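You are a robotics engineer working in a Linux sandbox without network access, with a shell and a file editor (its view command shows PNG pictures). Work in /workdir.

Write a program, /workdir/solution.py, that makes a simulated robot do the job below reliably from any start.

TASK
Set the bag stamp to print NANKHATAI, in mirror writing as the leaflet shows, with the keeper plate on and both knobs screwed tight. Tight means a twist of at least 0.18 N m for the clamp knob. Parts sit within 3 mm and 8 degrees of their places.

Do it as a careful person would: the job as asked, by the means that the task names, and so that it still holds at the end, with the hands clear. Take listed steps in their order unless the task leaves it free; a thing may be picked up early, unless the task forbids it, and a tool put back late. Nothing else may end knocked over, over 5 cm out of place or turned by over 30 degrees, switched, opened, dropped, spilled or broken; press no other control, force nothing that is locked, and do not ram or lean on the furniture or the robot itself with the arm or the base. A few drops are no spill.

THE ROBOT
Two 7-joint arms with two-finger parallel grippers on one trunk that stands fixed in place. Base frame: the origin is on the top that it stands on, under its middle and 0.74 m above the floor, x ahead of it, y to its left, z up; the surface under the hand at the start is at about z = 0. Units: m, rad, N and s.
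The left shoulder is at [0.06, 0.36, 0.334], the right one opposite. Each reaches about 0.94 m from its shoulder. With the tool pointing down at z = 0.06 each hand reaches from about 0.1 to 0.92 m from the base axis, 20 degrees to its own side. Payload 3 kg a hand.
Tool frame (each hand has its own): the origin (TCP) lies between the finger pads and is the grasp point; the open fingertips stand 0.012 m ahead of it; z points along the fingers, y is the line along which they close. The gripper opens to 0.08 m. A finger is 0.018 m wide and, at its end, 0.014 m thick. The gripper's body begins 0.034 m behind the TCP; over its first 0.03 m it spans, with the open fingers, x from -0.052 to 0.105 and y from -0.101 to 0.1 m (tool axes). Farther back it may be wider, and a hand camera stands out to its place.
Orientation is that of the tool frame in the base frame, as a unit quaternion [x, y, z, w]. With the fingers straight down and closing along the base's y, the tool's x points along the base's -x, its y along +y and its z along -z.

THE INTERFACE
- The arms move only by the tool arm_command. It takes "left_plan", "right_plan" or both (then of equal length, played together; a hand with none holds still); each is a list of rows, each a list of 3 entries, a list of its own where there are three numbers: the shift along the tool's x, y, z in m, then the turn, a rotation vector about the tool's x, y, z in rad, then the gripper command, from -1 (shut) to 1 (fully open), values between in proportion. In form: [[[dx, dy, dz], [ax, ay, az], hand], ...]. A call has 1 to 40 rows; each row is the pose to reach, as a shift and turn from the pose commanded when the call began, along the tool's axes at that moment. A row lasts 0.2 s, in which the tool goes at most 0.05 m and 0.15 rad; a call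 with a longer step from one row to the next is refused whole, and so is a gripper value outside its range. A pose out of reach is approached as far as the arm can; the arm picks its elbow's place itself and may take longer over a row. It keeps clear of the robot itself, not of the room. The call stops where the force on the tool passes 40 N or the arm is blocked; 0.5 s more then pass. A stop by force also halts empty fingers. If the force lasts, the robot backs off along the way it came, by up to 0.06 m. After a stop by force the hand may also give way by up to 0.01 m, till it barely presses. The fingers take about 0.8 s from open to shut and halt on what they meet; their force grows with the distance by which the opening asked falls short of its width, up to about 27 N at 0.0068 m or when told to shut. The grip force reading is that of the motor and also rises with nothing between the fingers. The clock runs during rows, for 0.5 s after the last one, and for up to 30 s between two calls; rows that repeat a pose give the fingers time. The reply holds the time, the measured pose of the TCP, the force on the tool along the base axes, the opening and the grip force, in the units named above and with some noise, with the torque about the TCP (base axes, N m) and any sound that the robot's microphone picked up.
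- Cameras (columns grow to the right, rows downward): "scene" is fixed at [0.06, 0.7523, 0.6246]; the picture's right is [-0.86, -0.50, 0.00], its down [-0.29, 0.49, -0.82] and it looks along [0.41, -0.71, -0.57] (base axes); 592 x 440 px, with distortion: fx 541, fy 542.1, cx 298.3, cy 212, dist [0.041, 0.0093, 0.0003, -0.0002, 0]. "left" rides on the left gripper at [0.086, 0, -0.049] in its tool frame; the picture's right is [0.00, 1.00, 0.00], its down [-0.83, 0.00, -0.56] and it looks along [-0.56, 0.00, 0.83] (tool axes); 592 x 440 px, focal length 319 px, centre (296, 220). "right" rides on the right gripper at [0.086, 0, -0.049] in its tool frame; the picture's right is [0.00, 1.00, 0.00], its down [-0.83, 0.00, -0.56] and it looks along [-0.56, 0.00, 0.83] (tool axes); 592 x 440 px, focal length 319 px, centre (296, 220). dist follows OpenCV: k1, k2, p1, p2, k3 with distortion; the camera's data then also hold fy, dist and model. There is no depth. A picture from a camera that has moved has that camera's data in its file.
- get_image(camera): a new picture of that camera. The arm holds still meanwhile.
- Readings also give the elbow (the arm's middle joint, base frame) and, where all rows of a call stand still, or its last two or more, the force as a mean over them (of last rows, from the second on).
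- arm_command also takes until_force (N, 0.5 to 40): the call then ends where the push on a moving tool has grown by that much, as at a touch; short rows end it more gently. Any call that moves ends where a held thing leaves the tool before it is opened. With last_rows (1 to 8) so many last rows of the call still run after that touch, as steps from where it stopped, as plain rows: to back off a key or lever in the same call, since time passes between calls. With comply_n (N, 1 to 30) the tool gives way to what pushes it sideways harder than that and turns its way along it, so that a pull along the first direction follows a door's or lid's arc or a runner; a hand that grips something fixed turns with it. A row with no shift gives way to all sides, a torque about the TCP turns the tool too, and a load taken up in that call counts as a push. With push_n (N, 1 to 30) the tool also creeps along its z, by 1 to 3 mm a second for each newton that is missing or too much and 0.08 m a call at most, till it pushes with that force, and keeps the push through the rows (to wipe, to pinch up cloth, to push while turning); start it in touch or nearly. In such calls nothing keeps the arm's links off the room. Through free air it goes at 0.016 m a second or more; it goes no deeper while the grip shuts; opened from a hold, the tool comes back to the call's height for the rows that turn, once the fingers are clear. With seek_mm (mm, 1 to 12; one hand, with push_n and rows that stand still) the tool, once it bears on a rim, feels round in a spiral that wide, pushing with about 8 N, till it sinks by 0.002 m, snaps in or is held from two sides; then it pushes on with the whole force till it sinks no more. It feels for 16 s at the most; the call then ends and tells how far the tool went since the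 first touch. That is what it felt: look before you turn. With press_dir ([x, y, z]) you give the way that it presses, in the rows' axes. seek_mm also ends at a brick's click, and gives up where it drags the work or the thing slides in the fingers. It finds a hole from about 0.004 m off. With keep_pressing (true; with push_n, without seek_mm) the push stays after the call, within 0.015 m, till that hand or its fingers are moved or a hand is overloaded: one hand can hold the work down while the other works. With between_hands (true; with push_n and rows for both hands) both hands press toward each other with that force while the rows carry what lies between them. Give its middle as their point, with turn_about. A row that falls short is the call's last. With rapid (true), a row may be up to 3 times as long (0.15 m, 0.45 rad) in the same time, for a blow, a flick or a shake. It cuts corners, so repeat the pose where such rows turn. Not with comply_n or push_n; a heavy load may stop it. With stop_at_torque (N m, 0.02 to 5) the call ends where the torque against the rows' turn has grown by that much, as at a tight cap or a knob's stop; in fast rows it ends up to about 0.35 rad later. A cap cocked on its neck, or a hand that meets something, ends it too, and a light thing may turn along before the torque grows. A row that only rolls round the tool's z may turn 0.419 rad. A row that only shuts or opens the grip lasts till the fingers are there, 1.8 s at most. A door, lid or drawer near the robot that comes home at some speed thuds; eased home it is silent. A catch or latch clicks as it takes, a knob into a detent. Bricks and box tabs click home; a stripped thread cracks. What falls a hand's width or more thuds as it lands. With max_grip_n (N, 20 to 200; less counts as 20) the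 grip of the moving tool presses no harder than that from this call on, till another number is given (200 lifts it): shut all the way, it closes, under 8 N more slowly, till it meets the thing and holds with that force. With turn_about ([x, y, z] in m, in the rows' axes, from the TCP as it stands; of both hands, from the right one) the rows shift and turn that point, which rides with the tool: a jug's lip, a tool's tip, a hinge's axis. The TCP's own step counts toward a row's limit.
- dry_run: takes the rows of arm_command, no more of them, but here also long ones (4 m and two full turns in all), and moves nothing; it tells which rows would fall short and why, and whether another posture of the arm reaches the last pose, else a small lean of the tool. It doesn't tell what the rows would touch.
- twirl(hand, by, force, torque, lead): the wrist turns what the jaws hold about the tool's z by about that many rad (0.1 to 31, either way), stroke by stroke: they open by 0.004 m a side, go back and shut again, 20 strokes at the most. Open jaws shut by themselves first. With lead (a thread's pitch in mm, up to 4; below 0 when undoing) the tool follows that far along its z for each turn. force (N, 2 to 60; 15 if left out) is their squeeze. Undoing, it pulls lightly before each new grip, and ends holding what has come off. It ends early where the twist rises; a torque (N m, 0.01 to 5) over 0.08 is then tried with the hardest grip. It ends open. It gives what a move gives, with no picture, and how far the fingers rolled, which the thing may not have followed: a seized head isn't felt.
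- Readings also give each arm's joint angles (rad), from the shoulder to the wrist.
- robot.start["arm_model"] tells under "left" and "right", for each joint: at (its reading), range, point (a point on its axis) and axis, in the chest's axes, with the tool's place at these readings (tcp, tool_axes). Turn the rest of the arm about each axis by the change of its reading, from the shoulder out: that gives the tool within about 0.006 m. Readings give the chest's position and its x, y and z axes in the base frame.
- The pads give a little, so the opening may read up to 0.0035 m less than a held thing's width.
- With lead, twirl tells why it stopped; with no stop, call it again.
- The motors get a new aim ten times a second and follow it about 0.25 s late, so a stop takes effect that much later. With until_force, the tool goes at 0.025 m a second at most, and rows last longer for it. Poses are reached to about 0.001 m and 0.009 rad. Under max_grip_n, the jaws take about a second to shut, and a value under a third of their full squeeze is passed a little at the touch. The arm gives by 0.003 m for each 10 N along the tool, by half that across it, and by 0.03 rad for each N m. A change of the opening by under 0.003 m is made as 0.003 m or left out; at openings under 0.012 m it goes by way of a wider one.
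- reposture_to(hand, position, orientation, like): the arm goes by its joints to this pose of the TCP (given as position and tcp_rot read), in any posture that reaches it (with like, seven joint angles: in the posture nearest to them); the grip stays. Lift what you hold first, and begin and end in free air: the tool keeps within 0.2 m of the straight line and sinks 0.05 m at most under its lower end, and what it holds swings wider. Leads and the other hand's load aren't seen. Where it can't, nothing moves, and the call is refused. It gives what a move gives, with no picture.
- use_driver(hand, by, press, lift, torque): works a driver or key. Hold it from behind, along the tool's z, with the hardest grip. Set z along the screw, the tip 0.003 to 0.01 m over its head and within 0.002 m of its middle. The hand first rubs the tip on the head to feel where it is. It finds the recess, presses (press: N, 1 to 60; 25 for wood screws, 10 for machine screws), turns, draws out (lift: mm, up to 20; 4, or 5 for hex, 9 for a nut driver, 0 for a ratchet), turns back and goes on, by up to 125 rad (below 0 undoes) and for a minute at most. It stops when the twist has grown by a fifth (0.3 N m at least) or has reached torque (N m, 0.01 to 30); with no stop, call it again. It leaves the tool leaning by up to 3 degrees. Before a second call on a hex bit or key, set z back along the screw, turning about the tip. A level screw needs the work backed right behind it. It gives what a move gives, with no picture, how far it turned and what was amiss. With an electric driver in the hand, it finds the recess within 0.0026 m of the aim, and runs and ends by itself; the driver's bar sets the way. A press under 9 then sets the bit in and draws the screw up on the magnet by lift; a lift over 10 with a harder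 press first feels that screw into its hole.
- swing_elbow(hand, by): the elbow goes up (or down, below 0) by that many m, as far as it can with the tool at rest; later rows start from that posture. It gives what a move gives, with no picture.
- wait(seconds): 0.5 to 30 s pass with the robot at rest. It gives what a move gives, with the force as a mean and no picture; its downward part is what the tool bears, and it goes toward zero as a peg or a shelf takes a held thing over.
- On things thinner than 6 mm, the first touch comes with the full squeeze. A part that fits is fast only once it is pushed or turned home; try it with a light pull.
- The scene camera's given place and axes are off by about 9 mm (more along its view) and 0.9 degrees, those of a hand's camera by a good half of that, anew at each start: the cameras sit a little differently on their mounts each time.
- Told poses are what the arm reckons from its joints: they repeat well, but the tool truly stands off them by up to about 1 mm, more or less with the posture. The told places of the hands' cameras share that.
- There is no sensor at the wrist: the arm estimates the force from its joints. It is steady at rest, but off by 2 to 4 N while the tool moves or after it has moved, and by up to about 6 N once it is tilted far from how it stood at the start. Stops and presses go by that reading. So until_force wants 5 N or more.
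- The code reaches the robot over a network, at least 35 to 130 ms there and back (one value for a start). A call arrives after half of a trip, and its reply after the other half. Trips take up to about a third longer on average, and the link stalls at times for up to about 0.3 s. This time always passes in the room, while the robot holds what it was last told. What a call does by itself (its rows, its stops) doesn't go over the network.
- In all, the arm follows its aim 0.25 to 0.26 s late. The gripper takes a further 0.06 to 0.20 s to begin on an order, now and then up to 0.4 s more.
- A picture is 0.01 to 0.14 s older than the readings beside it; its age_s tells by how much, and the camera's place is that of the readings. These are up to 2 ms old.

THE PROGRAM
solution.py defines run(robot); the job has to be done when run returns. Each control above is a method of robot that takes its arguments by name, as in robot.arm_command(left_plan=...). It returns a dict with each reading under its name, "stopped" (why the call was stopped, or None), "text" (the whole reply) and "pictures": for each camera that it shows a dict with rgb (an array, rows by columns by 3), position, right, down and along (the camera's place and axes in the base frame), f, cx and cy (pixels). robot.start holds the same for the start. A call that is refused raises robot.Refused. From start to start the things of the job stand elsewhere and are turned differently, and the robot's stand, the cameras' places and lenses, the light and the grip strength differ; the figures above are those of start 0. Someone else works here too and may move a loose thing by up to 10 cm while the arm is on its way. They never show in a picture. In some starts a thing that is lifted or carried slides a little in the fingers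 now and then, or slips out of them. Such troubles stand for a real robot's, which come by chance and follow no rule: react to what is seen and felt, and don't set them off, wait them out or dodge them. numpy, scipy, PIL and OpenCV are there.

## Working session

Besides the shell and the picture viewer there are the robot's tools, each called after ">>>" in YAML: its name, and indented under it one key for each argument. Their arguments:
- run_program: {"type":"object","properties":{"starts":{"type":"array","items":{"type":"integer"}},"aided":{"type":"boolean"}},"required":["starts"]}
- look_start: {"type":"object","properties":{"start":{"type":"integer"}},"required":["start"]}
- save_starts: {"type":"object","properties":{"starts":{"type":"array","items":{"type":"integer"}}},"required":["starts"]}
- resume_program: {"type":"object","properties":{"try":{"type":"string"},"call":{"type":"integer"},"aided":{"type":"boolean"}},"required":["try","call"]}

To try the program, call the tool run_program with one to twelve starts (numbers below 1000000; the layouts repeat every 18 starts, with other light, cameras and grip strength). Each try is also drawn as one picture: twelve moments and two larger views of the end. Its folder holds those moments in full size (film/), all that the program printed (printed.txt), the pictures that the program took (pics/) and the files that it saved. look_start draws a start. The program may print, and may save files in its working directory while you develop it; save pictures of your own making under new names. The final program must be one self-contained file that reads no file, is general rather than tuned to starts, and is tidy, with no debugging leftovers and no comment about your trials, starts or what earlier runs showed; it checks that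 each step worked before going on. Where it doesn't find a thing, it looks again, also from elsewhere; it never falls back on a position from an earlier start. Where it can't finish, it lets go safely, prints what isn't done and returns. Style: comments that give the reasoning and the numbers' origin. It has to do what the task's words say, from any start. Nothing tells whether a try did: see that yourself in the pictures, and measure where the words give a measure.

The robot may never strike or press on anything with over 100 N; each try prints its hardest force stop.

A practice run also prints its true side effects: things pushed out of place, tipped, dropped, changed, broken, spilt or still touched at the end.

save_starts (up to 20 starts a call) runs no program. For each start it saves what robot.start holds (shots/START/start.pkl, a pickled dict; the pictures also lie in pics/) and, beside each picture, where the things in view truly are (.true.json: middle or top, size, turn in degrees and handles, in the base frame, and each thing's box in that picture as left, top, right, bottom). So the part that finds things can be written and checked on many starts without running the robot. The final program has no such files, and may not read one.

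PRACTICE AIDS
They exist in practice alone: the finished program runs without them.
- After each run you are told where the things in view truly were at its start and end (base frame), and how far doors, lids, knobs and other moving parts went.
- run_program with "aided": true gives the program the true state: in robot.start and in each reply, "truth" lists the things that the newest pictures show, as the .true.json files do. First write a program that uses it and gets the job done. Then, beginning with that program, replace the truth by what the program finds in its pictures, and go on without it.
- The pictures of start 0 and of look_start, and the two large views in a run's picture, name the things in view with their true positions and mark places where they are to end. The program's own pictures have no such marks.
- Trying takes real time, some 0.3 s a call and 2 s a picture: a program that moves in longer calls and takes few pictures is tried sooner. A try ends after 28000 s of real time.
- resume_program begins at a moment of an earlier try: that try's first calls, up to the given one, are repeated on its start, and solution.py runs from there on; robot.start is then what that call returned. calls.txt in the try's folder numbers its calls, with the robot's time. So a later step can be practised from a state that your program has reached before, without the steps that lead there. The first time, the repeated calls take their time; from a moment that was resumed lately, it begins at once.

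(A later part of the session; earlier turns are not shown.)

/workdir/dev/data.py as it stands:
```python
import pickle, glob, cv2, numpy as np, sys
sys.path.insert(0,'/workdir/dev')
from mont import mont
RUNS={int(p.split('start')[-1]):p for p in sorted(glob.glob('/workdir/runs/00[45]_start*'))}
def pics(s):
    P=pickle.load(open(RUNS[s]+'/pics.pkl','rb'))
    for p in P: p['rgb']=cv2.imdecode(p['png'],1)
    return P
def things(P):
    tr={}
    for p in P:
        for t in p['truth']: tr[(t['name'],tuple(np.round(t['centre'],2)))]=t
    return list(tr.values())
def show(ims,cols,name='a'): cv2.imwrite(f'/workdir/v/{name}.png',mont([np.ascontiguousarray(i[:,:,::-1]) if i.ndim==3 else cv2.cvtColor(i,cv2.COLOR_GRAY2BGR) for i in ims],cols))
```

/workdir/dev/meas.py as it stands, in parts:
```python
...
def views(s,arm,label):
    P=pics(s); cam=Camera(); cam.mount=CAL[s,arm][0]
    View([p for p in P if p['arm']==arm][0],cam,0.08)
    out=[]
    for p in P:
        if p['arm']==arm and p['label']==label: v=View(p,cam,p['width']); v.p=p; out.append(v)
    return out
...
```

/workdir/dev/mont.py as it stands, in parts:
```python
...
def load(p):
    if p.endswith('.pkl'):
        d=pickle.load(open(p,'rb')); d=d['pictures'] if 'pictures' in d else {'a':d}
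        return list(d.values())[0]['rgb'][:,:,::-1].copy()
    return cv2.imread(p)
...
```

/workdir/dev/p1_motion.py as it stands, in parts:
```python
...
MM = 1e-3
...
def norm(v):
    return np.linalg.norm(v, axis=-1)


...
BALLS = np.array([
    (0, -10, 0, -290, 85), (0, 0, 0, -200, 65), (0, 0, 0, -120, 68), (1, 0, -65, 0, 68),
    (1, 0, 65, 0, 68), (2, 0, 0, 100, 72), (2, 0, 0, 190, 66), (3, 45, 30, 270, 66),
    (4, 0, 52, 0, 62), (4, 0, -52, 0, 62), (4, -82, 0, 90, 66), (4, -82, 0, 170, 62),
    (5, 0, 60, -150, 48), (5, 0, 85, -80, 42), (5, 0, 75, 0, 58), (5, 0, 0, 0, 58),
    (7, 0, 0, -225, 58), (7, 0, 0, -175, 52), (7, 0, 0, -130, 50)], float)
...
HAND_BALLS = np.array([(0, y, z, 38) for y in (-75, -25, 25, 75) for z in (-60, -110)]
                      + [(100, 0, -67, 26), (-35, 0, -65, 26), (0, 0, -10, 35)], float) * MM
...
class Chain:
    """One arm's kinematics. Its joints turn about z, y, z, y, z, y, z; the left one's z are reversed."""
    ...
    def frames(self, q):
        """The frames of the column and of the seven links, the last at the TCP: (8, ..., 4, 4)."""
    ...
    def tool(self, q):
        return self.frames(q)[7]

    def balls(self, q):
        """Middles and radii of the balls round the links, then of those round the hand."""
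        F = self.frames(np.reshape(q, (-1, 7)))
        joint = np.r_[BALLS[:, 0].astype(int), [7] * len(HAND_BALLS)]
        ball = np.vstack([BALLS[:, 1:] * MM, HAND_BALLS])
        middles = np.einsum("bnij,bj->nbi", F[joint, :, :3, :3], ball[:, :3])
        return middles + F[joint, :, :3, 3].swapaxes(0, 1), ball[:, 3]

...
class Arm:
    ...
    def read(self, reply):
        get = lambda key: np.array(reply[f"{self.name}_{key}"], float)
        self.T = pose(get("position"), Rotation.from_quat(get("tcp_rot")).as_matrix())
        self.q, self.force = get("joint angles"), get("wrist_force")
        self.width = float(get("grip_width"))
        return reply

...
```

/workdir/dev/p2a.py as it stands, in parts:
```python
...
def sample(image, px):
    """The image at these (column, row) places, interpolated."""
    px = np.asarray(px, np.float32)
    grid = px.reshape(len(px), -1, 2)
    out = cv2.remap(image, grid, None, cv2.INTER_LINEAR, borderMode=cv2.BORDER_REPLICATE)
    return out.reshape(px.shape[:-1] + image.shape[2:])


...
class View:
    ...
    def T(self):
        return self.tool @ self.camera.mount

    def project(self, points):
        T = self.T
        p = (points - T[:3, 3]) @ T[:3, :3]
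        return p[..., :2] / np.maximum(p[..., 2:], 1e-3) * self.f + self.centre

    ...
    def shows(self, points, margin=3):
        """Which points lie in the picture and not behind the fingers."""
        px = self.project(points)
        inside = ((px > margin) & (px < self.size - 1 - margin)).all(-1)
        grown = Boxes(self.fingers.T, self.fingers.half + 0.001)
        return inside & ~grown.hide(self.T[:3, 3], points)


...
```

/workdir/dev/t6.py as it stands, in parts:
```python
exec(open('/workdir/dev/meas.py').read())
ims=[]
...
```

```bash
cd /workdir && cut -c1-330 runs/007_start1/log.txt
```

```text
left True r 0.250 of 0.196 gap 0.008 dq 0.02 None [-0.7   0.31  1.29  2.87 -2.48 -0.16  1.07] 9 it found no way there; nothing moved | left hand would fall short: row 7, 8, 9, 10, 11, 12, 13, 14, 15, 16, 17, 18, 19, 20, 21, 22, 23, 24, 25, 26, 27, 28, 29, 30, 31, 32, 33, 34, 35, 36, 37, 38, 39 (row 7: the arm would meet the robo
left True r 0.280 of 0.268 gap 0.045 dq 0.03 None [-0.71 -0.19  1.44  2.97 -0.57  0.39 -0.69] 2 it found no way there; nothing moved | left hand would fall short: row 12, 13, 14, 15, 16, 17, 18, 19, 20, 21, 22, 23, 24, 25, 26, 27, 28, 29, 30, 31, 32, 33, 34, 35, 36, 37, 38, 39 (row 12: joint 4 at its end (1 is at the shoulder); 
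left True r 0.268 of 0.208 gap 0.087 dq 0.00 None [-0.92  0.64  1.48  2.84 -1.05  0.97 -2.71] 10 it found no way there; nothing moved | left hand would fall short: row 12, 13, 14, 15, 16, 17, 18, 19, 20, 21, 22, 23, 24, 25, 26, 27, 28, 29, 30, 31, 32, 33, 34, 35, 36, 37, 38, 39 (row 12: the arm would meet the robot's body; short
left True r 0.178 of 0.178 gap 0.027 dq 0.02 None [ 0.8   0.1  -0.71  2.89 -2.83 -0.16 -2.8 ] 0  | left hand would fall short: row 20, 21, 22, 23, 24, 25, 26, 27, 28, 29, 30, 31, 32, 33, 34, 35, 36, 37, 38, 39 (row 20: the arm would meet the robot's body; short by 0.003 m and 0.0 rad; no clear posture reaches the last pose from 
left True r 0.274 of 0.232 gap 0.071 dq 0.03 None [ 0.43 -0.88 -1.48  2.89 -1.03  1.02 -2.07] 7 it found no way there; nothing moved | left hand would fall short: row 13, 14, 15, 16, 17, 18, 19, 20, 21, 22, 23, 24, 25, 26, 27, 28, 29, 30, 31, 32, 33, 34, 35, 36, 37, 38, 39 (row 13: joint 4, 7 at its end (1 is at the shoulder); s
left True r 0.262 of 0.262 gap 0.037 dq 0.01 None [ 2.2   0.09 -1.38  2.74 -2.8  -0.22 -0.22] 0  | left hand would fall short: row 10, 11, 12, 13, 14, 15, 16, 17, 18, 19, 20, 21, 22, 23, 24, 25, 26, 27, 28, 29, 30, 31, 32, 33, 34, 35, 36, 37, 38, 39 (row 10: the arm would meet the robot's body; short by 0.004 m and 0.0 rad; no c
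left True r 0.274 of 0.256 gap 0.049 dq 0.01 None [ 1.91 -0.59 -1.62  2.96 -0.75  0.56 -1.7 ] 3 it found no way there; nothing moved | left hand would fall short: row 12, 13, 14, 15, 16, 17, 18, 19, 20, 21, 22, 23, 24, 25, 26, 27, 28, 29, 30, 31, 32, 33, 34, 35, 36, 37, 38, 39 (row 12: joint 4 at its end (1 is at the shoulder); 
left True r 0.196 of 0.130 gap 0.016 dq 0.03 None [ 0.7  -0.28 -2.44  2.83 -2.63 -0.29 -2.54] 9 it found no way there; nothing moved | left hand would fall short: row 16, 17, 18, 19, 20, 21, 22, 23, 24, 25, 26, 27, 28, 29, 30, 31, 32, 33, 34, 35, 36, 37, 38, 39 (row 16: the arm would meet the robot's body; short by 0.004 m and 0
left True r 0.250 of 0.184 gap 0.013 dq 0.01 None [ 1.71 -0.4  -2.    2.85 -2.6  -0.05 -1.95] 10 it found no way there; nothing moved | left hand would fall short: row 7, 8, 9, 10, 11, 12, 13, 14, 15, 16, 17, 18, 19, 20, 21, 22, 23, 24, 25, 26, 27, 28, 29, 30, 31, 32, 33, 34, 35, 36, 37, 38, 39 (row 7: the arm would meet the rob
left True r 0.220 of 0.190 gap 0.029 dq 0.01 None [ 1.75  0.25 -1.38  2.86 -2.25 -0.32  1.93] 5 it found no way there; nothing moved | left hand would fall short: row 12, 13, 14, 15, 16, 17, 18, 19, 20, 21, 22, 23, 24, 25, 26, 27, 28, 29, 30, 31, 32, 33, 34, 35, 36, 37, 38, 39 (row 12: the arm would meet the robot's body; short 
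left True r 0.202 of 0.202 gap -0.001 dq 0.04 None [-0.48 -0.26 -0.7   3.   -2.81 -0.12 -1.04] 0  | left hand would fall short: row 17, 18, 19, 20, 21, 22, 23, 24, 25, 26, 27, 28, 29, 30, 31, 32, 33, 34, 35, 36, 37, 38, 39 (row 17: joint 4, 5 at its end (1 is at the shoulder); short by 0.006 m and 0.0 rad; no clear posture reach
left True r 0.226 of 0.226 gap 0.052 dq 0.29 None [ 0.96  0.36 -1.48  2.79 -2.35 -0.48  1.76] 0  | left hand would fall short: row 17, 18, 19, 20, 21, 22, 23, 24, 25, 26, 27, 28, 29, 30, 31, 32, 33, 34, 35, 36, 37, 38, 39 (row 17: the arm would meet the robot's body; short by 0.004 m and 0.0 rad; no clear posture reaches the las
left True r 0.244 of 0.244 gap 0.040 dq 0.01 None [ 0.04 -0.02 -0.14  2.92 -2.84  0.13 -3.34] 0  | left hand would fall short: row 11, 12, 13, 14, 15, 16, 17, 18, 19, 20, 21, 22, 23, 24, 25, 26, 27, 28, 29, 30, 31, 32, 33, 34, 35, 36, 37, 38, 39 (row 11: the arm would meet the robot's body; short by 0.008 m and 0.0 rad; no clear
left True r 0.280 of 0.280 gap 0.087 dq 0.00 None [-0.17 -0.03  0.14  3.   -0.04  0.3  -0.08] 0  | left hand would fall short: row 11, 12, 13, 14, 15, 16, 17, 18, 19, 20, 21, 22, 23, 24, 25, 26, 27, 28, 29, 30, 31, 32, 33, 34, 35, 36, 37, 38, 39 (row 11: joint 4 at its end (1 is at the shoulder); short by 0.007 m and 0.0 rad; no
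left True r 0.274 of 0.214 gap 0.013 dq 0.00 None [-0.52 -0.42  1.31  2.85 -2.57 -0.09 -2.84] 10 it found no way there; nothing moved | left hand would fall short: row 4, 5, 6, 7, 8, 9, 10, 11, 12, 13, 14, 15, 16, 17, 18, 19, 20, 21, 22, 23, 24, 25, 26, 27, 28, 29, 30, 31, 32, 33, 34, 35, 36, 37, 38, 39 (row 4: the arm would mee
skip the left arm can't take a posture: it found no way there; nothing moved
left True r 0.220 of 0.208 gap 0.012 dq 0.02 None [ 0.5   0.19 -1.43  2.83 -2.81 -0.19 -2.56] 2 it found no way there; nothing moved | left hand would fall short: row 13, 14, 15, 16, 17, 18, 19, 20, 21, 22, 23, 24, 25, 26, 27, 28, 29, 30, 31, 32, 33, 34, 35, 36, 37, 38, 39 (row 13: the arm would meet the robot's body; short by 0
left True r 0.226 of 0.226 gap 0.057 dq 0.14 None [ 1.44  0.28 -1.25  2.72 -2.71 -0.4   1.52] 0  | left hand would fall short: row 16, 17, 18, 19, 20, 21, 22, 23, 24, 25, 26, 27, 28, 29, 30, 31, 32, 33, 34, 35, 36, 37, 38, 39 (row 16: the arm would meet the robot's body; short by 0.007 m and 0.0 rad; no clear posture reaches the
left True r 0.172 of 0.142 gap 0.030 dq 0.01 None [ 0.92  0.1  -0.34  2.83 -2.8  -0.35  0.29] 5 it found no way there; nothing moved | left hand would fall short: row 21, 22, 23, 24, 25, 26, 27, 28, 29, 30, 31, 32, 33, 34, 35, 36, 37, 38, 39 (row 21: the arm would meet the robot's body; short by 0.009 m and 0.0 rad; no clear pos
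left True r 0.196 of 0.172 gap 0.016 dq 0.01 None [-0.83 -0.05 -0.08  2.94 -2.47 -0.31 -2.18] 4 it found no way there; nothing moved | left hand would fall short: row 16, 17, 18, 19, 20, 21, 22, 23, 24, 25, 26, 27, 28, 29, 30, 31, 32, 33, 34, 35, 36, 37, 38, 39 (row 16: the arm would meet the robot's body; short by 0.004 m and 0
left True r 0.238 of 0.238 gap 0.081 dq 0.01 None [-0.86 -0.12  0.34  3.02 -0.39  0.55 -3.47] 0  | left hand would fall short: row 12, 13, 14, 15, 16, 17, 18, 19, 20, 21, 22, 23, 24, 25, 26, 27, 28, 29, 30, 31, 32, 33, 34, 35, 36, 37, 38, 39 (row 12: the arm would meet the robot's body; short by 0.006 m and 0.0 rad; no clear pos
right False r 0.244 of 0.052 gap -0.004 dq 0.04 None [ 1.25  0.71 -0.01  1.73 -0.54  0.48 -1.97] 6 it found no way there; nothing moved | right hand would fall short: row 8, 9, 10, 11, 12, 13, 14, 15, 16, 17, 18, 19, 20, 21, 22, 23, 24, 25, 26, 27, 28, 29, 30, 31, 32, 33, 34, 35, 36, 37, 38, 39 (row 8: the arm would meet the oth
right False r 0.232 of 0.052 gap 0.004 dq 0.01 None [1.16 0.72 0.04 1.58 0.24 1.14 0.6 ] 8 it found no way there; nothing moved | right hand would fall short: row 21, 22, 23, 24, 25, 26, 27, 28, 29, 30, 31, 32, 33, 34, 35, 36, 37, 38, 39 (row 21: the arm would meet the robot's body; short by 0.006 m and 0.0 rad; no clear posture
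right False r 0.256 of 0.052 gap 0.011 dq 0.00 None [ 1.11  0.58  0.12  1.8  -0.11  0.88 -0.13] 13 it found no way there; nothing moved | right hand would fall short: row 15, 16, 17, 18, 19, 20, 21, 22, 23, 24, 25, 26, 27, 28, 29, 30, 31, 32, 33, 34, 35, 36, 37, 38, 39 (row 15: the arm would meet the robot's body; short by 0.005
skip the right arm finds no way to [0.283 0.174 0.073]
right False r 0.250 of 0.052 gap 0.003 dq 0.00 None [ 0.85  0.92  0.51  1.38 -0.49  0.95 -0.43] 10 it found no way there; nothing moved | right hand would fall short: row 15, 16, 17, 18, 19, 20, 21, 22, 23, 24, 25, 26, 27, 28, 29, 30, 31, 32, 33, 34, 35, 36, 37, 38, 39 (row 15: the arm would meet the other arm; short by 0.006 m 
right False r 0.172 of 0.052 gap 0.018 dq 0.01 None [1.08 0.46 0.4  2.28 0.08 0.35 1.9 ] 10 it found no way there; nothing moved | right hand would fall short: row 20, 21, 22, 23, 24, 25, 26, 27, 28, 29, 30, 31, 32, 33, 34, 35, 36, 37, 38, 39 (row 20: the arm would meet the robot's body; short by 0.003 m and 0.0 rad; no clear po
right False r 0.244 of 0.052 gap 0.002 dq 0.00 None [ 0.83  0.9   0.53  1.46 -0.57  0.96 -0.89] 11 it found no way there; nothing moved | right hand would fall short: row 15, 16, 17, 18, 19, 20, 21, 22, 23, 24, 25, 26, 27, 28, 29, 30, 31, 32, 33, 34, 35, 36, 37, 38, 39 (row 15: the arm would meet the other arm; short by 0.006 m 
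right False r 0.250 of 0.052 gap -0.003 dq 0.00 None [ 0.82  0.55  0.51  1.98 -0.57  0.92 -0.48] 6 it found no way there; nothing moved | right hand would fall short: row 7, 8, 9, 10, 11, 12, 13, 14, 15, 16, 17, 18, 19, 20, 21, 22, 23, 24, 25, 26, 27, 28, 29, 30, 31, 32, 33, 34, 35, 36, 37, 38, 39 (row 7: the arm would meet the 
right False r 0.196 of 0.052 gap 0.025 dq 0.01 None [ 0.88  0.47  0.49  2.27 -1.02  0.4   1.44] 11 it found no way there; nothing moved | right hand would fall short: row 17, 18, 19, 20, 21, 22, 23, 24, 25, 26, 27, 28, 29, 30, 31, 32, 33, 34, 35, 36, 37, 38, 39 (row 17: the arm would meet the robot's body; short by 0.008 m and 0
skip the right arm was stopped on its way: stopped (right hand): the force on the tool passed its limit at 40 N (the readings are from after the stop); the commanded pose is now the measured one
right True r 0.214 of 0.178 gap 0.028 dq 0.02 None [-0.17  0.06  0.51  2.87 -2.43 -0.36 -2.48] 6 it found no way there; nothing moved | right hand would fall short: row 14, 15, 16, 17, 18, 19, 20, 21, 22, 23, 24, 25, 26, 27, 28, 29, 30, 31, 32, 33, 34, 35, 36, 37, 38, 39 (row 14: the arm would meet the robot's body; short by 0.0
right True r 0.280 of 0.280 gap 0.071 dq 0.01 None [ 0.44 -0.09  0.58  3.    0.22  0.35  0.  ] 0  | right hand would fall short: row 11, 12, 13, 14, 15, 16, 17, 18, 19, 20, 21, 22, 23, 24, 25, 26, 27, 28, 29, 30, 31, 32, 33, 34, 35, 36, 37, 38, 39 (row 11: joint 4 at its end (1 is at the shoulder); short by 0.007 m and 0.0 rad; 
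right True r 0.262 of 0.262 gap 0.032 dq 0.06 None [-2.29 -0.51  1.44  3.02  1.27  0.59  0.36] 0  | right hand would fall short: row 7, 8, 9, 10, 11, 12, 13, 14, 15, 16, 17, 18, 19, 20, 21, 22, 23, 24, 25, 26, 27, 28, 29, 30, 31, 32, 33, 34, 35, 36, 37, 38, 39 (row 7: joint 4 at its end (1 is at the shoulder); short by 0.006 m a
right True r 0.244 of 0.196 gap 0.011 dq 0.10 None [-2.22  0.24  1.64  2.91  2.4   0.04 -3.18] 8 it found no way there; nothing moved | right hand would fall short: row 10, 11, 12, 13, 14, 15, 16, 17, 18, 19, 20, 21, 22, 23, 24, 25, 26, 27, 28, 29, 30, 31, 32, 33, 34, 35, 36, 37, 38, 39 (row 10: the arm would meet the robot's bo
right True r 0.274 of 0.274 gap 0.032 dq 0.07 None [-1.69 -0.84  1.6   3.02  0.98  0.6  -1.97] 0  | right hand would fall short: row 7, 8, 9, 10, 11, 12, 13, 14, 15, 16, 17, 18, 19, 20, 21, 22, 23, 24, 25, 26, 27, 28, 29, 30, 31, 32, 33, 34, 35, 36, 37, 38, 39 (row 7: joint 4 at its end (1 is at the shoulder); short by 0.008 m a
right True r 0.238 of 0.238 gap 0.035 dq 0.09 None [-0.82 -0.77  1.28  3.02  1.1   1.01 -3.38] 0  | right hand would fall short: row 11, 12, 13, 14, 15, 16, 17, 18, 19, 20, 21, 22, 23, 24, 25, 26, 27, 28, 29, 30, 31, 32, 33, 34, 35, 36, 37, 38, 39 (row 11: the arm would meet the robot's body; short by 0.007 m and 0.0 rad; no cle
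right True r 0.256 of 0.256 gap 0.032 dq 0.06 None [-1.31 -0.85  1.71  3.02  1.11  0.65 -1.91] 0  | right hand would fall short: row 8, 9, 10, 11, 12, 13, 14, 15, 16, 17, 18, 19, 20, 21, 22, 23, 24, 25, 26, 27, 28, 29, 30, 31, 32, 33, 34, 35, 36, 37, 38, 39 (row 8: the arm would meet the robot's body; short by 0.006 m and 0.0 ra
```

```bash
cd /workdir && cat > dev/t8.py <<'E'
import pickle,sys,glob
exec(open('/workdir/dev/p1_motion.py').read())
np.set_printoptions(precision=2,suppress=True,linewidth=170)
st=pickle.load(open('/workdir/shots/0/start.pkl','rb'))
CH={n:Chain(st['arm_model'][n],st['chest position']) for n in('left','right')}
D=[d for f in sorted(glob.glob('/workdir/runs/007*/data.pkl')) for d in pickle.load(open(f,'rb'))]
if __name__=='__main__':
  for d in D:
    if d['kind']=='move' and not d['ok']: print(d['arm'],d['q0'],d['q'],CH[d['arm']].tool(d['q0'])[:3,3],CH[d['arm']].tool(d['q'])[:3,3],d['why'][14:60])
  print(sum(d['kind']=='move' for d in D))
E
python3 dev/t8.py; grep -h "stopped" runs/007*/log.txt | cut -c1-150; ls runs/007_start1/film
```

```text
left [-1.21  0.28  1.52  2.84 -2.49 -0.02 -1.49] [-1.76  0.96  1.36  2.91 -1.3   0.74 -1.  ] [0.27 0.16 0.11] [0.34 0.28 0.08] an't take a posture: it found no way there; no
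left [-1.21  0.28  1.52  2.84 -2.49 -0.02 -1.49] [-1.67  0.54  1.41  2.97 -0.87  0.38 -1.27] [0.27 0.16 0.11] [0.34 0.28 0.08] an't take a posture: it found no way there; no
left [-1.21  0.28  1.52  2.84 -2.49 -0.02 -1.49] [-0.73 -0.    1.02  2.91 -0.82  0.29 -1.93] [0.27 0.16 0.11] [0.36 0.25 0.08] an't take a posture: it found no way there; no
left [-1.21  0.28  1.52  2.84 -2.49 -0.02 -1.49] [-0.25 -0.29  0.52  2.99  0.85  0.6  -2.38] [0.27 0.16 0.11] [0.34 0.28 0.12] an't take a posture: it found no way there; no
left [ 0.   -0.11  1.13  2.75  1.39  0.2  -0.03] [ 0.42 -0.4   1.39  2.79  0.56  0.61  0.94] [0.29 0.02 0.15] [0.04 0.01 0.13] an't take a posture: it found no way there; no
left [-0.5   0.16  0.95  2.7   2.24 -0.2  -1.02] [ 0.42 -0.4   1.39  2.79  0.56  0.61  0.94] [0.37 0.29 0.09] [0.04 0.01 0.13] an't take a posture: it found no way there; no
left [-0.83  0.41  1.37  2.84  0.12  0.56  0.94] [-1.67  0.97  1.61  2.93 -1.21  0.92  1.96] [0.25 0.12 0.08] [0.32 0.24 0.12] an't take a posture: it found no way there; no
left [ 0.   -0.11  1.13  2.75  1.39  0.2  -0.03] [-1.67  0.97  1.61  2.93 -1.21  0.92  1.96] [0.29 0.02 0.15] [0.32 0.24 0.12] an't take a posture: it found no way there; no
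left [-1.78  0.55  1.83  2.98 -0.79  0.57  1.7 ] [-1.27  0.87  1.47  2.93 -1.15  0.7  -1.11] [0.32 0.24 0.12] [0.26 0.15 0.1 ] an't take a posture: it found no way there; no
left [-1.78  0.55  1.83  2.98 -0.79  0.57  1.7 ] [-1.27  0.54  1.6   2.98 -0.74  0.44 -1.38] [0.32 0.24 0.12] [0.26 0.15 0.1 ] an't take a posture: it found no way there; no
left [ 0.13 -0.17  0.7   2.96  0.92  0.51 -2.5 ] [ 0.25 -0.38 -1.28  2.99 -0.96  0.45 -2.11] [0.26 0.15 0.1 ] [0.28 0.55 0.1 ] an't take a posture: it found no way there; no
left [ 0.27 -0.51 -0.43  2.95 -0.22  0.69 -2.2 ] [ 0.4  -0.84 -1.54  2.94 -1.36  0.87 -1.88] [0.37 0.38 0.19] [0.28 0.55 0.1 ] an't take a posture: it found no way there; no
left [ 0.13 -0.17  0.7   2.96  0.92  0.51 -2.5 ] [ 0.4  -0.84 -1.54  2.94 -1.36  0.87 -1.88] [0.26 0.15 0.1 ] [0.28 0.55 0.1 ] an't take a posture: it found no way there; no
right [ 1.14  0.33  0.13  2.39 -1.25  0.48 -0.95] [ 1.13  0.23  0.35  2.64  0.09  0.26 -1.34] [0.22 0.12 0.08] [0.08 0.07 0.08] can't take a posture: it found no way there; n
right [ 1.23  0.06 -0.23  1.89  0.05  0.17  0.16] [ 1.3   0.13  0.19  2.59 -0.09  0.49 -0.27] [0.44 0.24 0.55] [0.09 0.07 0.11] can't take a posture: it found no way there; n
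right [ 1.23  0.06 -0.23  1.89  0.05  0.17  0.16] [ 1.72  0.13 -0.21  2.59  0.02  0.48 -0.34] [0.44 0.24 0.55] [0.09 0.07 0.11] can't take a posture: it found no way there; n
right [ 1.23  0.06 -0.23  1.89  0.05  0.17  0.16] [ 0.8   0.16  0.67  2.58 -0.25  0.5  -0.15] [0.44 0.24 0.55] [0.09 0.07 0.11] can't take a posture: it found no way there; n
left [-0.37  0.3   1.07  2.77 -2.4  -0.18  1.08] [-1.21  0.63  1.77  2.87 -1.24  1.12 -0.31] [0.16 0.09 0.11] [0.31 0.21 0.12] an't take a posture: it found no way there; no
left [-0.37  0.3   1.07  2.77 -2.4  -0.18  1.08] [-1.34  0.42  1.92  2.89 -1.11  0.93 -0.38] [0.16 0.09 0.11] [0.31 0.21 0.12] an't take a posture: it found no way there; no
left [-1.02  0.79  1.64  2.78 -1.01  1.18 -2.72] [-1.85  0.75  1.68  2.96 -1.31  0.79  1.62] [0.27 0.16 0.12] [0.34 0.3  0.11] an't take a posture: it found no way there; no
left [ 0.5  -0.9  -1.52  2.84 -1.04  1.04 -2.06] [ 0.91 -0.75 -1.59  2.83 -1.36  1.21 -0.15] [0.28 0.55 0.12] [0.29 0.53 0.09] an't take a posture: it found no way there; no
left [ 1.91 -0.38 -1.42  2.76 -1.89  0.28 -0.89] [ 1.93 -1.   -1.74  2.86 -1.15  0.89 -1.42] [0.36 0.09 0.16] [0.27 0.16 0.09] an't take a posture: it found no way there; no
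left [ 1.9   0.15 -1.12  2.68 -2.61 -0.25 -0.43] [ 1.93 -1.   -1.74  2.86 -1.15  0.89 -1.42] [0.24 0.13 0.1 ] [0.27 0.16 0.09] an't take a posture: it found no way there; no
left [ 1.69 -0.2  -1.89  2.79 -2.32 -0.26 -2.08] [ 1.87 -0.59 -1.63  2.94 -1.36  0.59  0.81] [0.34 0.27 0.13] [0.29 0.19 0.08] an't take a posture: it found no way there; no
left [ 0.58 -0.1  -1.67  2.76 -2.6  -0.16 -1.18] [ 0.85 -0.85 -1.53  2.92 -1.32  0.92  0.42] [0.26 0.57 0.11] [0.34 0.45 0.1 ] an't take a posture: it found no way there; no
left [ 0.58 -0.1  -1.67  2.76 -2.6  -0.16 -1.18] [ 0.73 -0.44 -1.32  2.97 -0.99  0.55  0.23] [0.26 0.57 0.11] [0.34 0.45 0.1 ] an't take a posture: it found no way there; no
left [ 0.65 -0.23 -1.21  2.75 -1.8   0.22  1.14] [ 0.71 -0.92 -1.32  2.94 -1.17  1.02  0.35] [0.44 0.5  0.17] [0.34 0.45 0.14] an't take a posture: it found no way there; no
left [ 0.65  0.42 -1.15  2.56 -2.41 -0.56  1.9 ] [ 0.71 -0.92 -1.32  2.94 -1.17  1.02  0.35] [0.34 0.45 0.1 ] [0.34 0.45 0.14] an't take a posture: it found no way there; no
left [ 0.65 -0.23 -1.21  2.75 -1.8   0.22  1.14] [ 1.36 -0.37 -1.75  2.92 -2.26  0.35  1.96] [0.44 0.5  0.17] [0.35 0.37 0.07] an't take a posture: it found no way there; no
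left [-0.95  0.1   1.65  2.77 -1.88  0.22 -2.85] [-0.86  1.11  1.74  2.85 -1.67  1.53 -2.38] [0.31 0.07 0.12] [0.3  0.1  0.15] an't take a posture: it found no way there; no
left [-0.95  0.1   1.65  2.77 -1.88  0.22 -2.85] [-1.22  0.52  1.9   2.86 -1.66  0.57 -3.23] [0.31 0.07 0.12] [0.31 0.07 0.16] an't take a posture: it found no way there; no
left [-0.95  0.1   1.65  2.77 -1.88  0.22 -2.85] [-1.22  0.52  1.9   2.86 -1.66  0.57 -3.23] [0.31 0.07 0.12] [0.31 0.07 0.16] an't take a posture: it found no way there; no
right [-0.53 -0.63 -0.05  2.44 -0.02  1.33 -0.07] [-0.58 -0.12 -0.48  2.87 -0.49  0.7  -3.49] [ 0.36 -0.56  0.42] [ 0.19 -0.62  0.11] was stopped on its way: stopped (right hand): 
right [-0.56 -0.38 -0.26  2.66 -0.25  1.02 -1.77] [-0.15 -0.16 -0.93  2.86 -0.6   0.74 -3.42] [ 0.3  -0.64  0.25] [ 0.19 -0.62  0.11] was stopped on its way: stopped (right hand): 
right [-0.56 -0.39 -0.27  2.7  -0.33  0.96 -1.85] [ 0.27 -0.44 -1.42  2.82 -0.92  0.94 -3.19] [ 0.29 -0.64  0.24] [ 0.19 -0.62  0.11] was stopped on its way: stopped (right hand): 
right [ 0.38 -0.13 -0.55  2.35  0.96  0.34  0.18] [ 0.32  0.29 -1.16  2.35  1.01  0.28  0.1 ] [ 0.63 -0.47  0.35] [ 0.41 -0.81  0.23] was stopped on its way: stopped (right hand): 
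right [ 0.5  -0.56 -0.01  2.34  0.9   0.39  0.27] [ 0.32  0.29 -1.16  2.35  1.01  0.28  0.1 ] [ 0.51 -0.12  0.6 ] [ 0.41 -0.81  0.23] was stopped on its way: stopped (right hand): 
right [ 0.33  0.11 -0.9   2.36  0.95  0.27  0.17] [-2.24 -0.21  1.24  2.99  0.85  0.34  0.62] [ 0.53 -0.7   0.25] [ 0.16 -0.63  0.09] was stopped on its way: stopped (right hand): 
left [ 1.96 -0.28 -1.11  2.71 -1.92  0.29  0.64] [ 2.08 -1.02 -1.3   2.93 -1.21  1.17 -0.27] [ 0.29 -0.    0.19] [0.22 0.11 0.15] an't take a posture: it found no way there; no
left [ 1.93  0.38 -1.01  2.52 -2.63 -0.51  1.51] [ 2.08 -1.02 -1.3   2.93 -1.21  1.17 -0.27] [0.22 0.11 0.1 ] [0.22 0.11 0.15] an't take a posture: it found no way there; no
left [-0.19 -0.97 -1.27  2.94 -0.96  0.99  1.81] [ 0.14 -0.75 -1.75  2.9  -1.25  0.67  1.92] [0.19 0.62 0.17] [0.19 0.62 0.08] an't take a posture: it found no way there; no
left [-1.12  0.93  1.46  2.72 -1.24  1.38 -2.9 ] [-0.32  1.22  1.77  2.76 -0.59  0.81 -2.36] [0.33 0.25 0.08] [-0.05 -0.01  0.27] an't take a posture: it found no way there; no
right [-1.43 -0.77  1.58  2.81  0.93  0.99 -0.77] [-2.53 -0.85  1.51  2.8   1.11  1.19 -0.34] [ 0.34 -0.4   0.1 ] [ 0.17 -0.63  0.11] was stopped on its way: stopped (right hand): 
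right [-0.33 -0.81  1.67  2.81  0.85  0.89 -1.25] [-2.53 -0.85  1.51  2.8   1.11  1.19 -0.34] [ 0.24 -0.13  0.1 ] [ 0.17 -0.63  0.11] was stopped on its way: stopped (right hand): 
right [-2.24 -0.78  1.52  2.81  1.03  1.09 -0.43] [-2.4  -0.43  1.32  2.85  0.78  0.86 -0.11] [ 0.24 -0.59  0.11] [ 0.17 -0.63  0.11] was stopped on its way: stopped (right hand): 
right [-2.24 -0.77  1.52  2.81  1.02  1.08 -0.42] [-2.56 -1.26  1.56  2.77  1.31  1.54 -0.46] [ 0.24 -0.59  0.11] [ 0.17 -0.63  0.11] was stopped on its way: stopped (right hand): 
right [-2.24 -0.78  1.52  2.81  1.02  1.09 -0.42] [-2.06 -0.97  1.18  2.78  0.85  1.39 -0.38] [ 0.24 -0.59  0.11] [ 0.24 -0.59  0.2 ] was stopped on its way: stopped (right hand): 
right [-1.34 -0.47  1.11  2.7   1.57  0.13 -1.24] [-1.43 -0.31  0.88  2.46  2.07 -0.43 -1.06] [ 0.47 -0.57  0.27] [ 0.34 -0.72  0.36] was stopped on its way: stopped (right hand): 
right [-1.34 -0.72  1.44  2.94  1.12  0.78 -1.44] [-1.43 -0.31  0.88  2.46  2.07 -0.43 -1.06] [ 0.34 -0.43  0.11] [ 0.34 -0.72  0.36] was stopped on its way: stopped (right hand): 
left [ 0.05 -0.34  0.29  2.62 -1.22  0.15 -0.89] [ 0.58 -0.41  0.89  2.66 -1.83  0.07 -1.04] [0.51 0.15 0.33] [ 0.08 -0.09  0.25] an't take a posture: it found no way there; no
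left [-0.44 -0.26 -0.34  2.58 -0.62  0.23 -0.73] [ 0.58 -0.41  0.89  2.66 -1.83  0.07 -1.04] [0.45 0.71 0.33] [ 0.08 -0.09  0.25] an't take a posture: it found no way there; no
left [ 0.07 -0.06  0.99  2.58  0.37  0.02 -0.35] [ 0.12  0.23  1.65  2.53  1.96 -0.09  0.18] [ 0.35 -0.09  0.25] [ 0.03 -0.1   0.19] an't take a posture: it found no way there; no
left [ 0.05 -0.34  0.29  2.62 -1.22  0.15 -0.89] [ 0.12  0.23  1.65  2.53  1.96 -0.09  0.18] [0.51 0.15 0.33] [ 0.03 -0.1   0.19] an't take a posture: it found no way there; no
left [ 0.26 -0.92 -1.65  2.84 -1.1   0.95  1.4 ] [ 0.81 -0.95 -1.7   2.96 -1.12  0.65 -1.04] [0.23 0.6  0.1 ] [0.35 0.4  0.11] an't take a posture: it found no way there; no
left [ 0.26 -0.92 -1.65  2.84 -1.1   0.95  1.4 ] [ 0.72 -1.48 -1.79  2.93 -1.44  1.15 -0.88] [0.23 0.6  0.1 ] [0.35 0.4  0.11] an't take a posture: it found no way there; no
left [-0.18 -0.24 -0.98  2.94 -0.78  0.61 -3.54] [ 0.64 -0.68 -1.45  2.99 -1.16  0.61 -0.61] [0.19 0.62 0.1 ] [0.33 0.46 0.11] an't take a posture: it found no way there; no
left [ 1.27 -0.53 -0.73  2.72 -2.16  0.15  0.71] [ 1.46 -1.45 -0.48  2.84 -1.76  0.58  0.86] [0.38 0.07 0.31] [0.28 0.11 0.59] an't take a posture: it found no way there; no
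left [ 1.07  0.38 -0.98  2.61 -2.57 -0.28  0.57] [ 1.46 -1.45 -0.48  2.84 -1.76  0.58  0.86] [0.35 0.33 0.07] [0.28 0.11 0.59] an't take a posture: it found no way there; no
left [ 0.19 -0.44 -1.34  2.85 -0.7   0.81  0.33] [ 0.49 -0.82 -1.46  2.97 -1.33  0.81 -2.88] [0.21 0.6  0.11] [0.31 0.51 0.12] an't take a posture: it found no way there; no
left [ 0.68 -0.24 -1.1   2.75 -1.96  0.17 -0.17] [ 1.26 -0.71 -1.43  2.93 -1.16  0.81  0.69] [0.45 0.44 0.17] [0.35 0.32 0.11] an't take a posture: it found no way there; no
left [ 0.15  0.19 -0.83  2.57 -2.73 -0.44 -1.06] [ 1.26 -0.71 -1.43  2.93 -1.16  0.81  0.69] [0.31 0.51 0.12] [0.35 0.32 0.11] an't take a posture: it found no way there; no
left [ 1.67 -0.29 -1.22  2.75 -1.8   0.27 -0.94] [ 1.79 -0.93 -1.67  2.86 -1.1   0.91 -1.57] [0.39 0.11 0.17] [0.3  0.19 0.1 ] an't take a posture: it found no way there; no
left [ 1.67  0.25 -0.9   2.65 -2.52 -0.27 -0.33] [ 1.79 -0.93 -1.67  2.86 -1.1   0.91 -1.57] [0.24 0.13 0.08] [0.3  0.19 0.1 ] an't take a posture: it found no way there; no
right [ 0.3  -0.04  0.82  2.68  1.23  0.17 -3.15] [ 0.47  0.16  1.28  2.41  2.31 -0.29 -2.97] [0.3  0.02 0.17] [0.07 0.09 0.19] can't take a posture: it found no way there; n
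right [ 0.02 -0.26  0.48  2.94  0.18  0.62 -3.36] [ 0.47  0.16  1.28  2.41  2.31 -0.29 -2.97] [ 0.32 -0.24  0.13] [0.07 0.09 0.19] can't take a posture: it found no way there; n
603
skip the right arm was stopped on its way: stopped (right hand): the force on the tool passed its limit at 40 N (the readings are from after the stop)
skip the right arm was stopped on its way: stopped (right hand): the arm was blocked (hand on something outside); the commanded pose is now the measur
00_0s.png
01_23s.png
02_46s.png
03_64s.png
04_82s.png
05_105s.png
06_132s.png
07_172s.png
08_206s.png
09_248s.png
10_312s.png
11_357s.png
```

View /workdir/runs/007_start1/film.png

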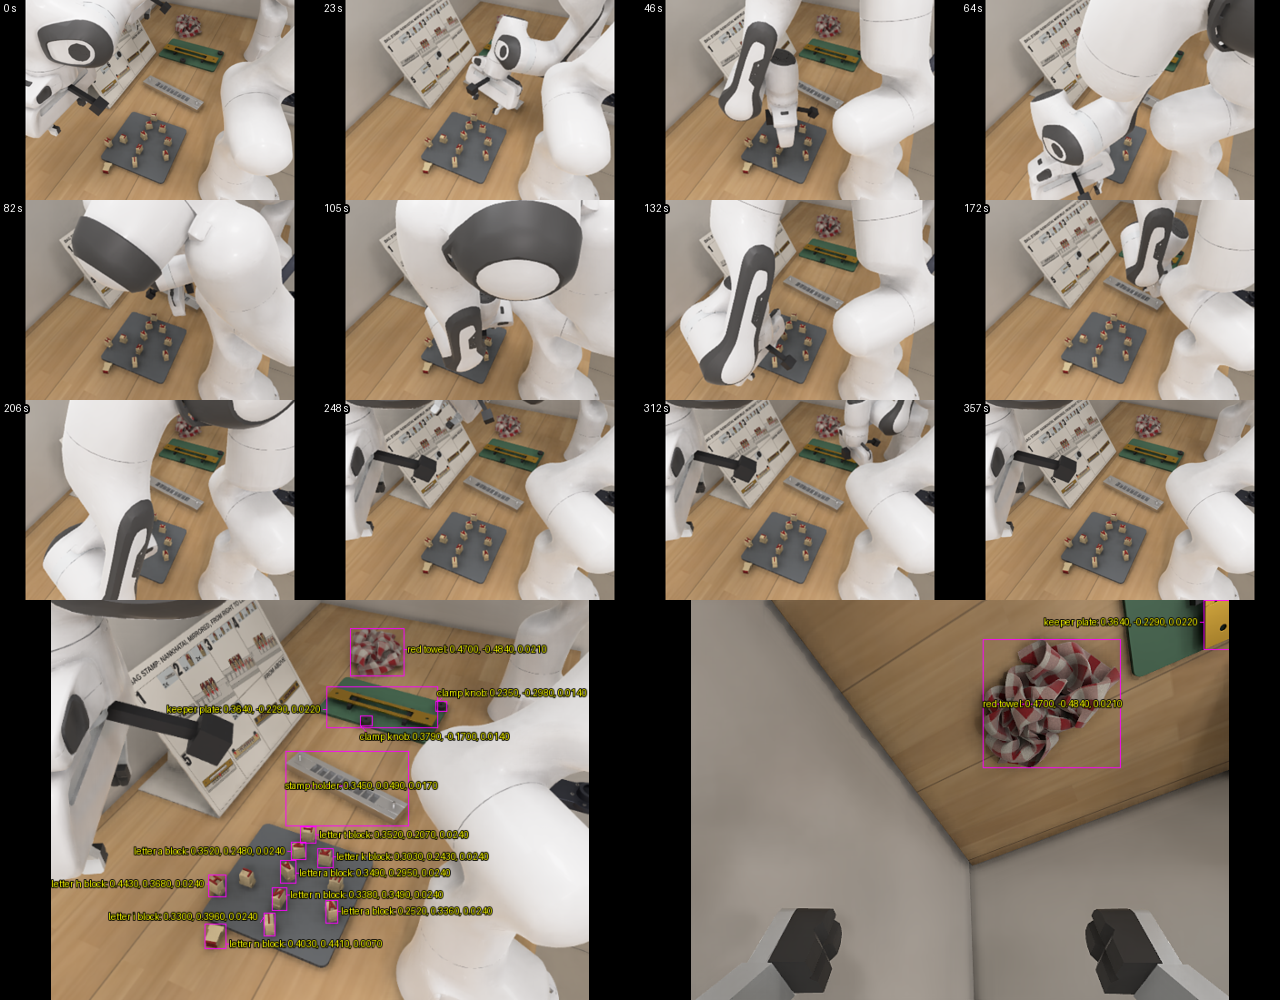

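```bash
cd /workdir
cat > dev/t9.py <<'E'
exec(open('/workdir/dev/t8.py').read().split("if __name__")[0])
E_=[d for d in D if d['kind']=='edge' and d['own'] and np.abs(d['got']-d['q']).max()<0.06]
def pairs(arm,q,mirror):
    B=BALLS.copy(); 
    if mirror: B[:,2]*=-1
    F=CH[arm].frames(np.reshape(q,(-1,7)))
    joint=np.r_[B[:,0].astype(int),[7]*len(HAND_BALLS)]; ball=np.vstack([B[:,1:]*MM,HAND_BALLS])
    m=np.einsum("bnij,bj->nbi",F[joint,:,:3,:3],ball[:,:3])+F[joint,:,:3,3].swapaxes(0,1); r=ball[:,3]
    return (norm(m[:,12:,None]-m[:,None,:7])-r[:7]-r[12:,None])
for arm in ('left','right'):
  for d in E_:
    if d['arm']!=arm or not d['refused']: continue
    o=[]
    for mir in (0,1):
        G=pairs(arm,d['q'],mir)[0]; i,j=np.unravel_index(G.argmin(),G.shape); o.append('%5.0f (%2d,%d)'%(G.min()*1e3,i+12,j))
    print(arm[0],d['q'],*o)
E
python3 dev/t9.py
cat > dev/t10.py <<'E'
exec(open('/workdir/dev/meas.py').read())
ims=[]
for s in RUNS:
    V=views(s,'right','survey')+views(s,'left','survey')
    acc=np.zeros((400,250,3),np.uint8); best=np.zeros((400,250))
    Y,X=np.meshgrid(np.arange(400)*-0.005+1.0,np.arange(250)*0.005-0.15,indexing='ij')
    pts=np.stack([X,Y,0*X],-1).reshape(-1,3)
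    for v in V:
        ok=v.shows(pts).reshape(400,250); w=ok/(norm(pts-v.T[:3,3]).reshape(400,250)); im=sample(v.p['rgb'],v.project(pts).reshape(400,250,2))
        acc[w>best]=im[w>best]; best=np.maximum(best,w)
    for y in (-.6,-.7,-.8,.6): cv2.line(acc,(0,int((1-y)/.005)),(30,int((1-y)/.005)),(0,255,255))
    for x in (.7,.8): cv2.line(acc,(int((x+.15)/.005),0),(int((x+.15)/.005),100),(0,255,255))
    cv2.putText(acc,str(s),(5,20),0,0.6,(0,255,0),2)
    ims.append(cv2.resize(acc,None,fx=1.4,fy=1.4))
show(ims,5)
E
python3 dev/t10.py
```

```text
l [-0.16  0.12  0.92  2.87 -2.54 -0.09 -1.44]    15 (16,3)    15 (16,4)
l [-0.91  0.29  1.86  2.86  2.55 -0.2  -0.14]     8 (16,3)     8 (16,4)
l [ 1.29  0.24 -1.55  2.84  2.69 -0.01  1.17]    12 (16,4)    12 (16,3)
l [ 1.15  0.02 -0.33  2.83 -2.71 -0.32  1.19]    27 (20,2)    27 (20,2)
l [-0.91  0.4   1.18  2.85 -2.66  0.13 -1.4 ]    17 (16,3)    17 (16,4)
l [-0.62  0.94  1.48  2.82 -1.14  1.17 -2.34]    91 (15,3)    15 (13,4)
l [-0.6   0.07  0.77  2.84  2.73 -0.22 -2.11]    31 (27,1)    31 (27,1)
l [-0.7   0.32  1.3   2.87 -2.5  -0.15  1.09]     8 (16,3)     8 (16,4)
l [-0.72 -0.2   1.45  2.97 -0.54  0.39 -0.71]    45 (15,3)    18 (13,4)
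l [-0.93  0.64  1.48  2.84 -1.05  0.97 -2.71]    87 (15,3)    16 (13,4)
l [ 0.43 -0.91 -1.49  2.89 -1.05  1.05 -2.05]    71 (15,4)     5 (13,3)
l [ 1.9  -0.59 -1.62  2.96 -0.75  0.57 -1.7 ]    49 (15,4)     6 (13,3)
l [ 0.71 -0.27 -2.47  2.84 -2.61 -0.29 -2.56]    16 (26,2)    16 (26,2)
l [ 1.71 -0.4  -2.01  2.85 -2.6  -0.06 -1.95]    13 (16,4)    13 (16,3)
l [ 1.74  0.24 -1.37  2.86 -2.26 -0.32  1.94]    29 (27,1)    19 (13,3)
l [-0.52 -0.42  1.31  2.84 -2.57 -0.09 -2.84]    13 (16,3)    13 (16,4)
l [ 0.49  0.2  -1.42  2.82 -2.8  -0.19 -2.58]    12 (16,4)    12 (16,3)
l [ 0.92  0.1  -0.33  2.83 -2.8  -0.36  0.28]    30 (19,1)    30 (19,1)
l [-0.83 -0.05 -0.08  2.94 -2.48 -0.31 -2.16]    16 (26,2)    16 (26,2)
l [ 1.04 -0.05 -0.09  2.97 -2.74  0.16 -3.38]    25 (27,0)    25 (27,0)
l [-0.97  0.16 -0.54  2.86 -2.46 -0.32 -3.01]    19 (25,1)    19 (25,1)
l [-0.35  0.24 -0.14  2.79  2.56 -0.33 -0.35]    25 (25,1)    25 (25,1)
l [ 1.01  0.11  0.02  2.88  2.4  -0.22 -0.78]    30 (26,2)    30 (26,2)
l [ 0.96  0.17 -1.03  2.86  2.52 -0.1  -1.46]    15 (16,4)    15 (16,3)
l [-0.07  0.05  0.01  2.82  2.7  -0.41 -0.66]    22 (26,2)    22 (26,2)
l [-0.98  0.34  0.79  2.94 -2.24 -0.22  0.27]    14 (16,3)    14 (16,4)
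l [-1.22  0.95  1.5   2.81 -1.26  1.4  -2.86]    94 (15,3)    12 (13,4)
l [-0.94  0.25  0.91  2.94 -2.27 -0.06 -2.4 ]    11 (16,3)    11 (16,4)
l [ 1.23  0.53 -1.77  2.87 -2.53 -0.21  0.52]     7 (16,4)     7 (16,3)
l [ 1.42  0.24 -1.26  2.86 -2.74 -0.15  0.76]    12 (16,4)    12 (16,3)
l [-0.05 -0.08 -0.15  2.98 -2.36 -0.32 -2.32]    15 (26,2)    15 (26,2)
l [ 0.08  0.15 -1.35  2.89 -2.4  -0.25  1.93]    20 (27,1)    20 (27,1)
l [ 1.82  0.56 -1.71  2.86 -2.58 -0.31  0.8 ]     7 (16,4)     7 (16,3)
r [ 0.78  0.06 -1.11  2.9  -2.69 -0.14 -0.52]    10 (16,3)    10 (16,4)
r [ 2.56  0.25 -1.52  2.86 -2.6  -0.37  1.78]    10 (16,3)    10 (16,4)
r [-0.16  0.06  0.51  2.86 -2.44 -0.37 -2.46]    28 (20,2)    28 (20,2)
r [-1.83  0.54  1.62  2.96  2.16 -0.13 -0.3 ]    12 (16,4)    -9 (13,3)
r [-1.07  0.6   1.47  2.84 -1.01  1.02 -2.79]    17 (13,4)    85 (15,3)
```

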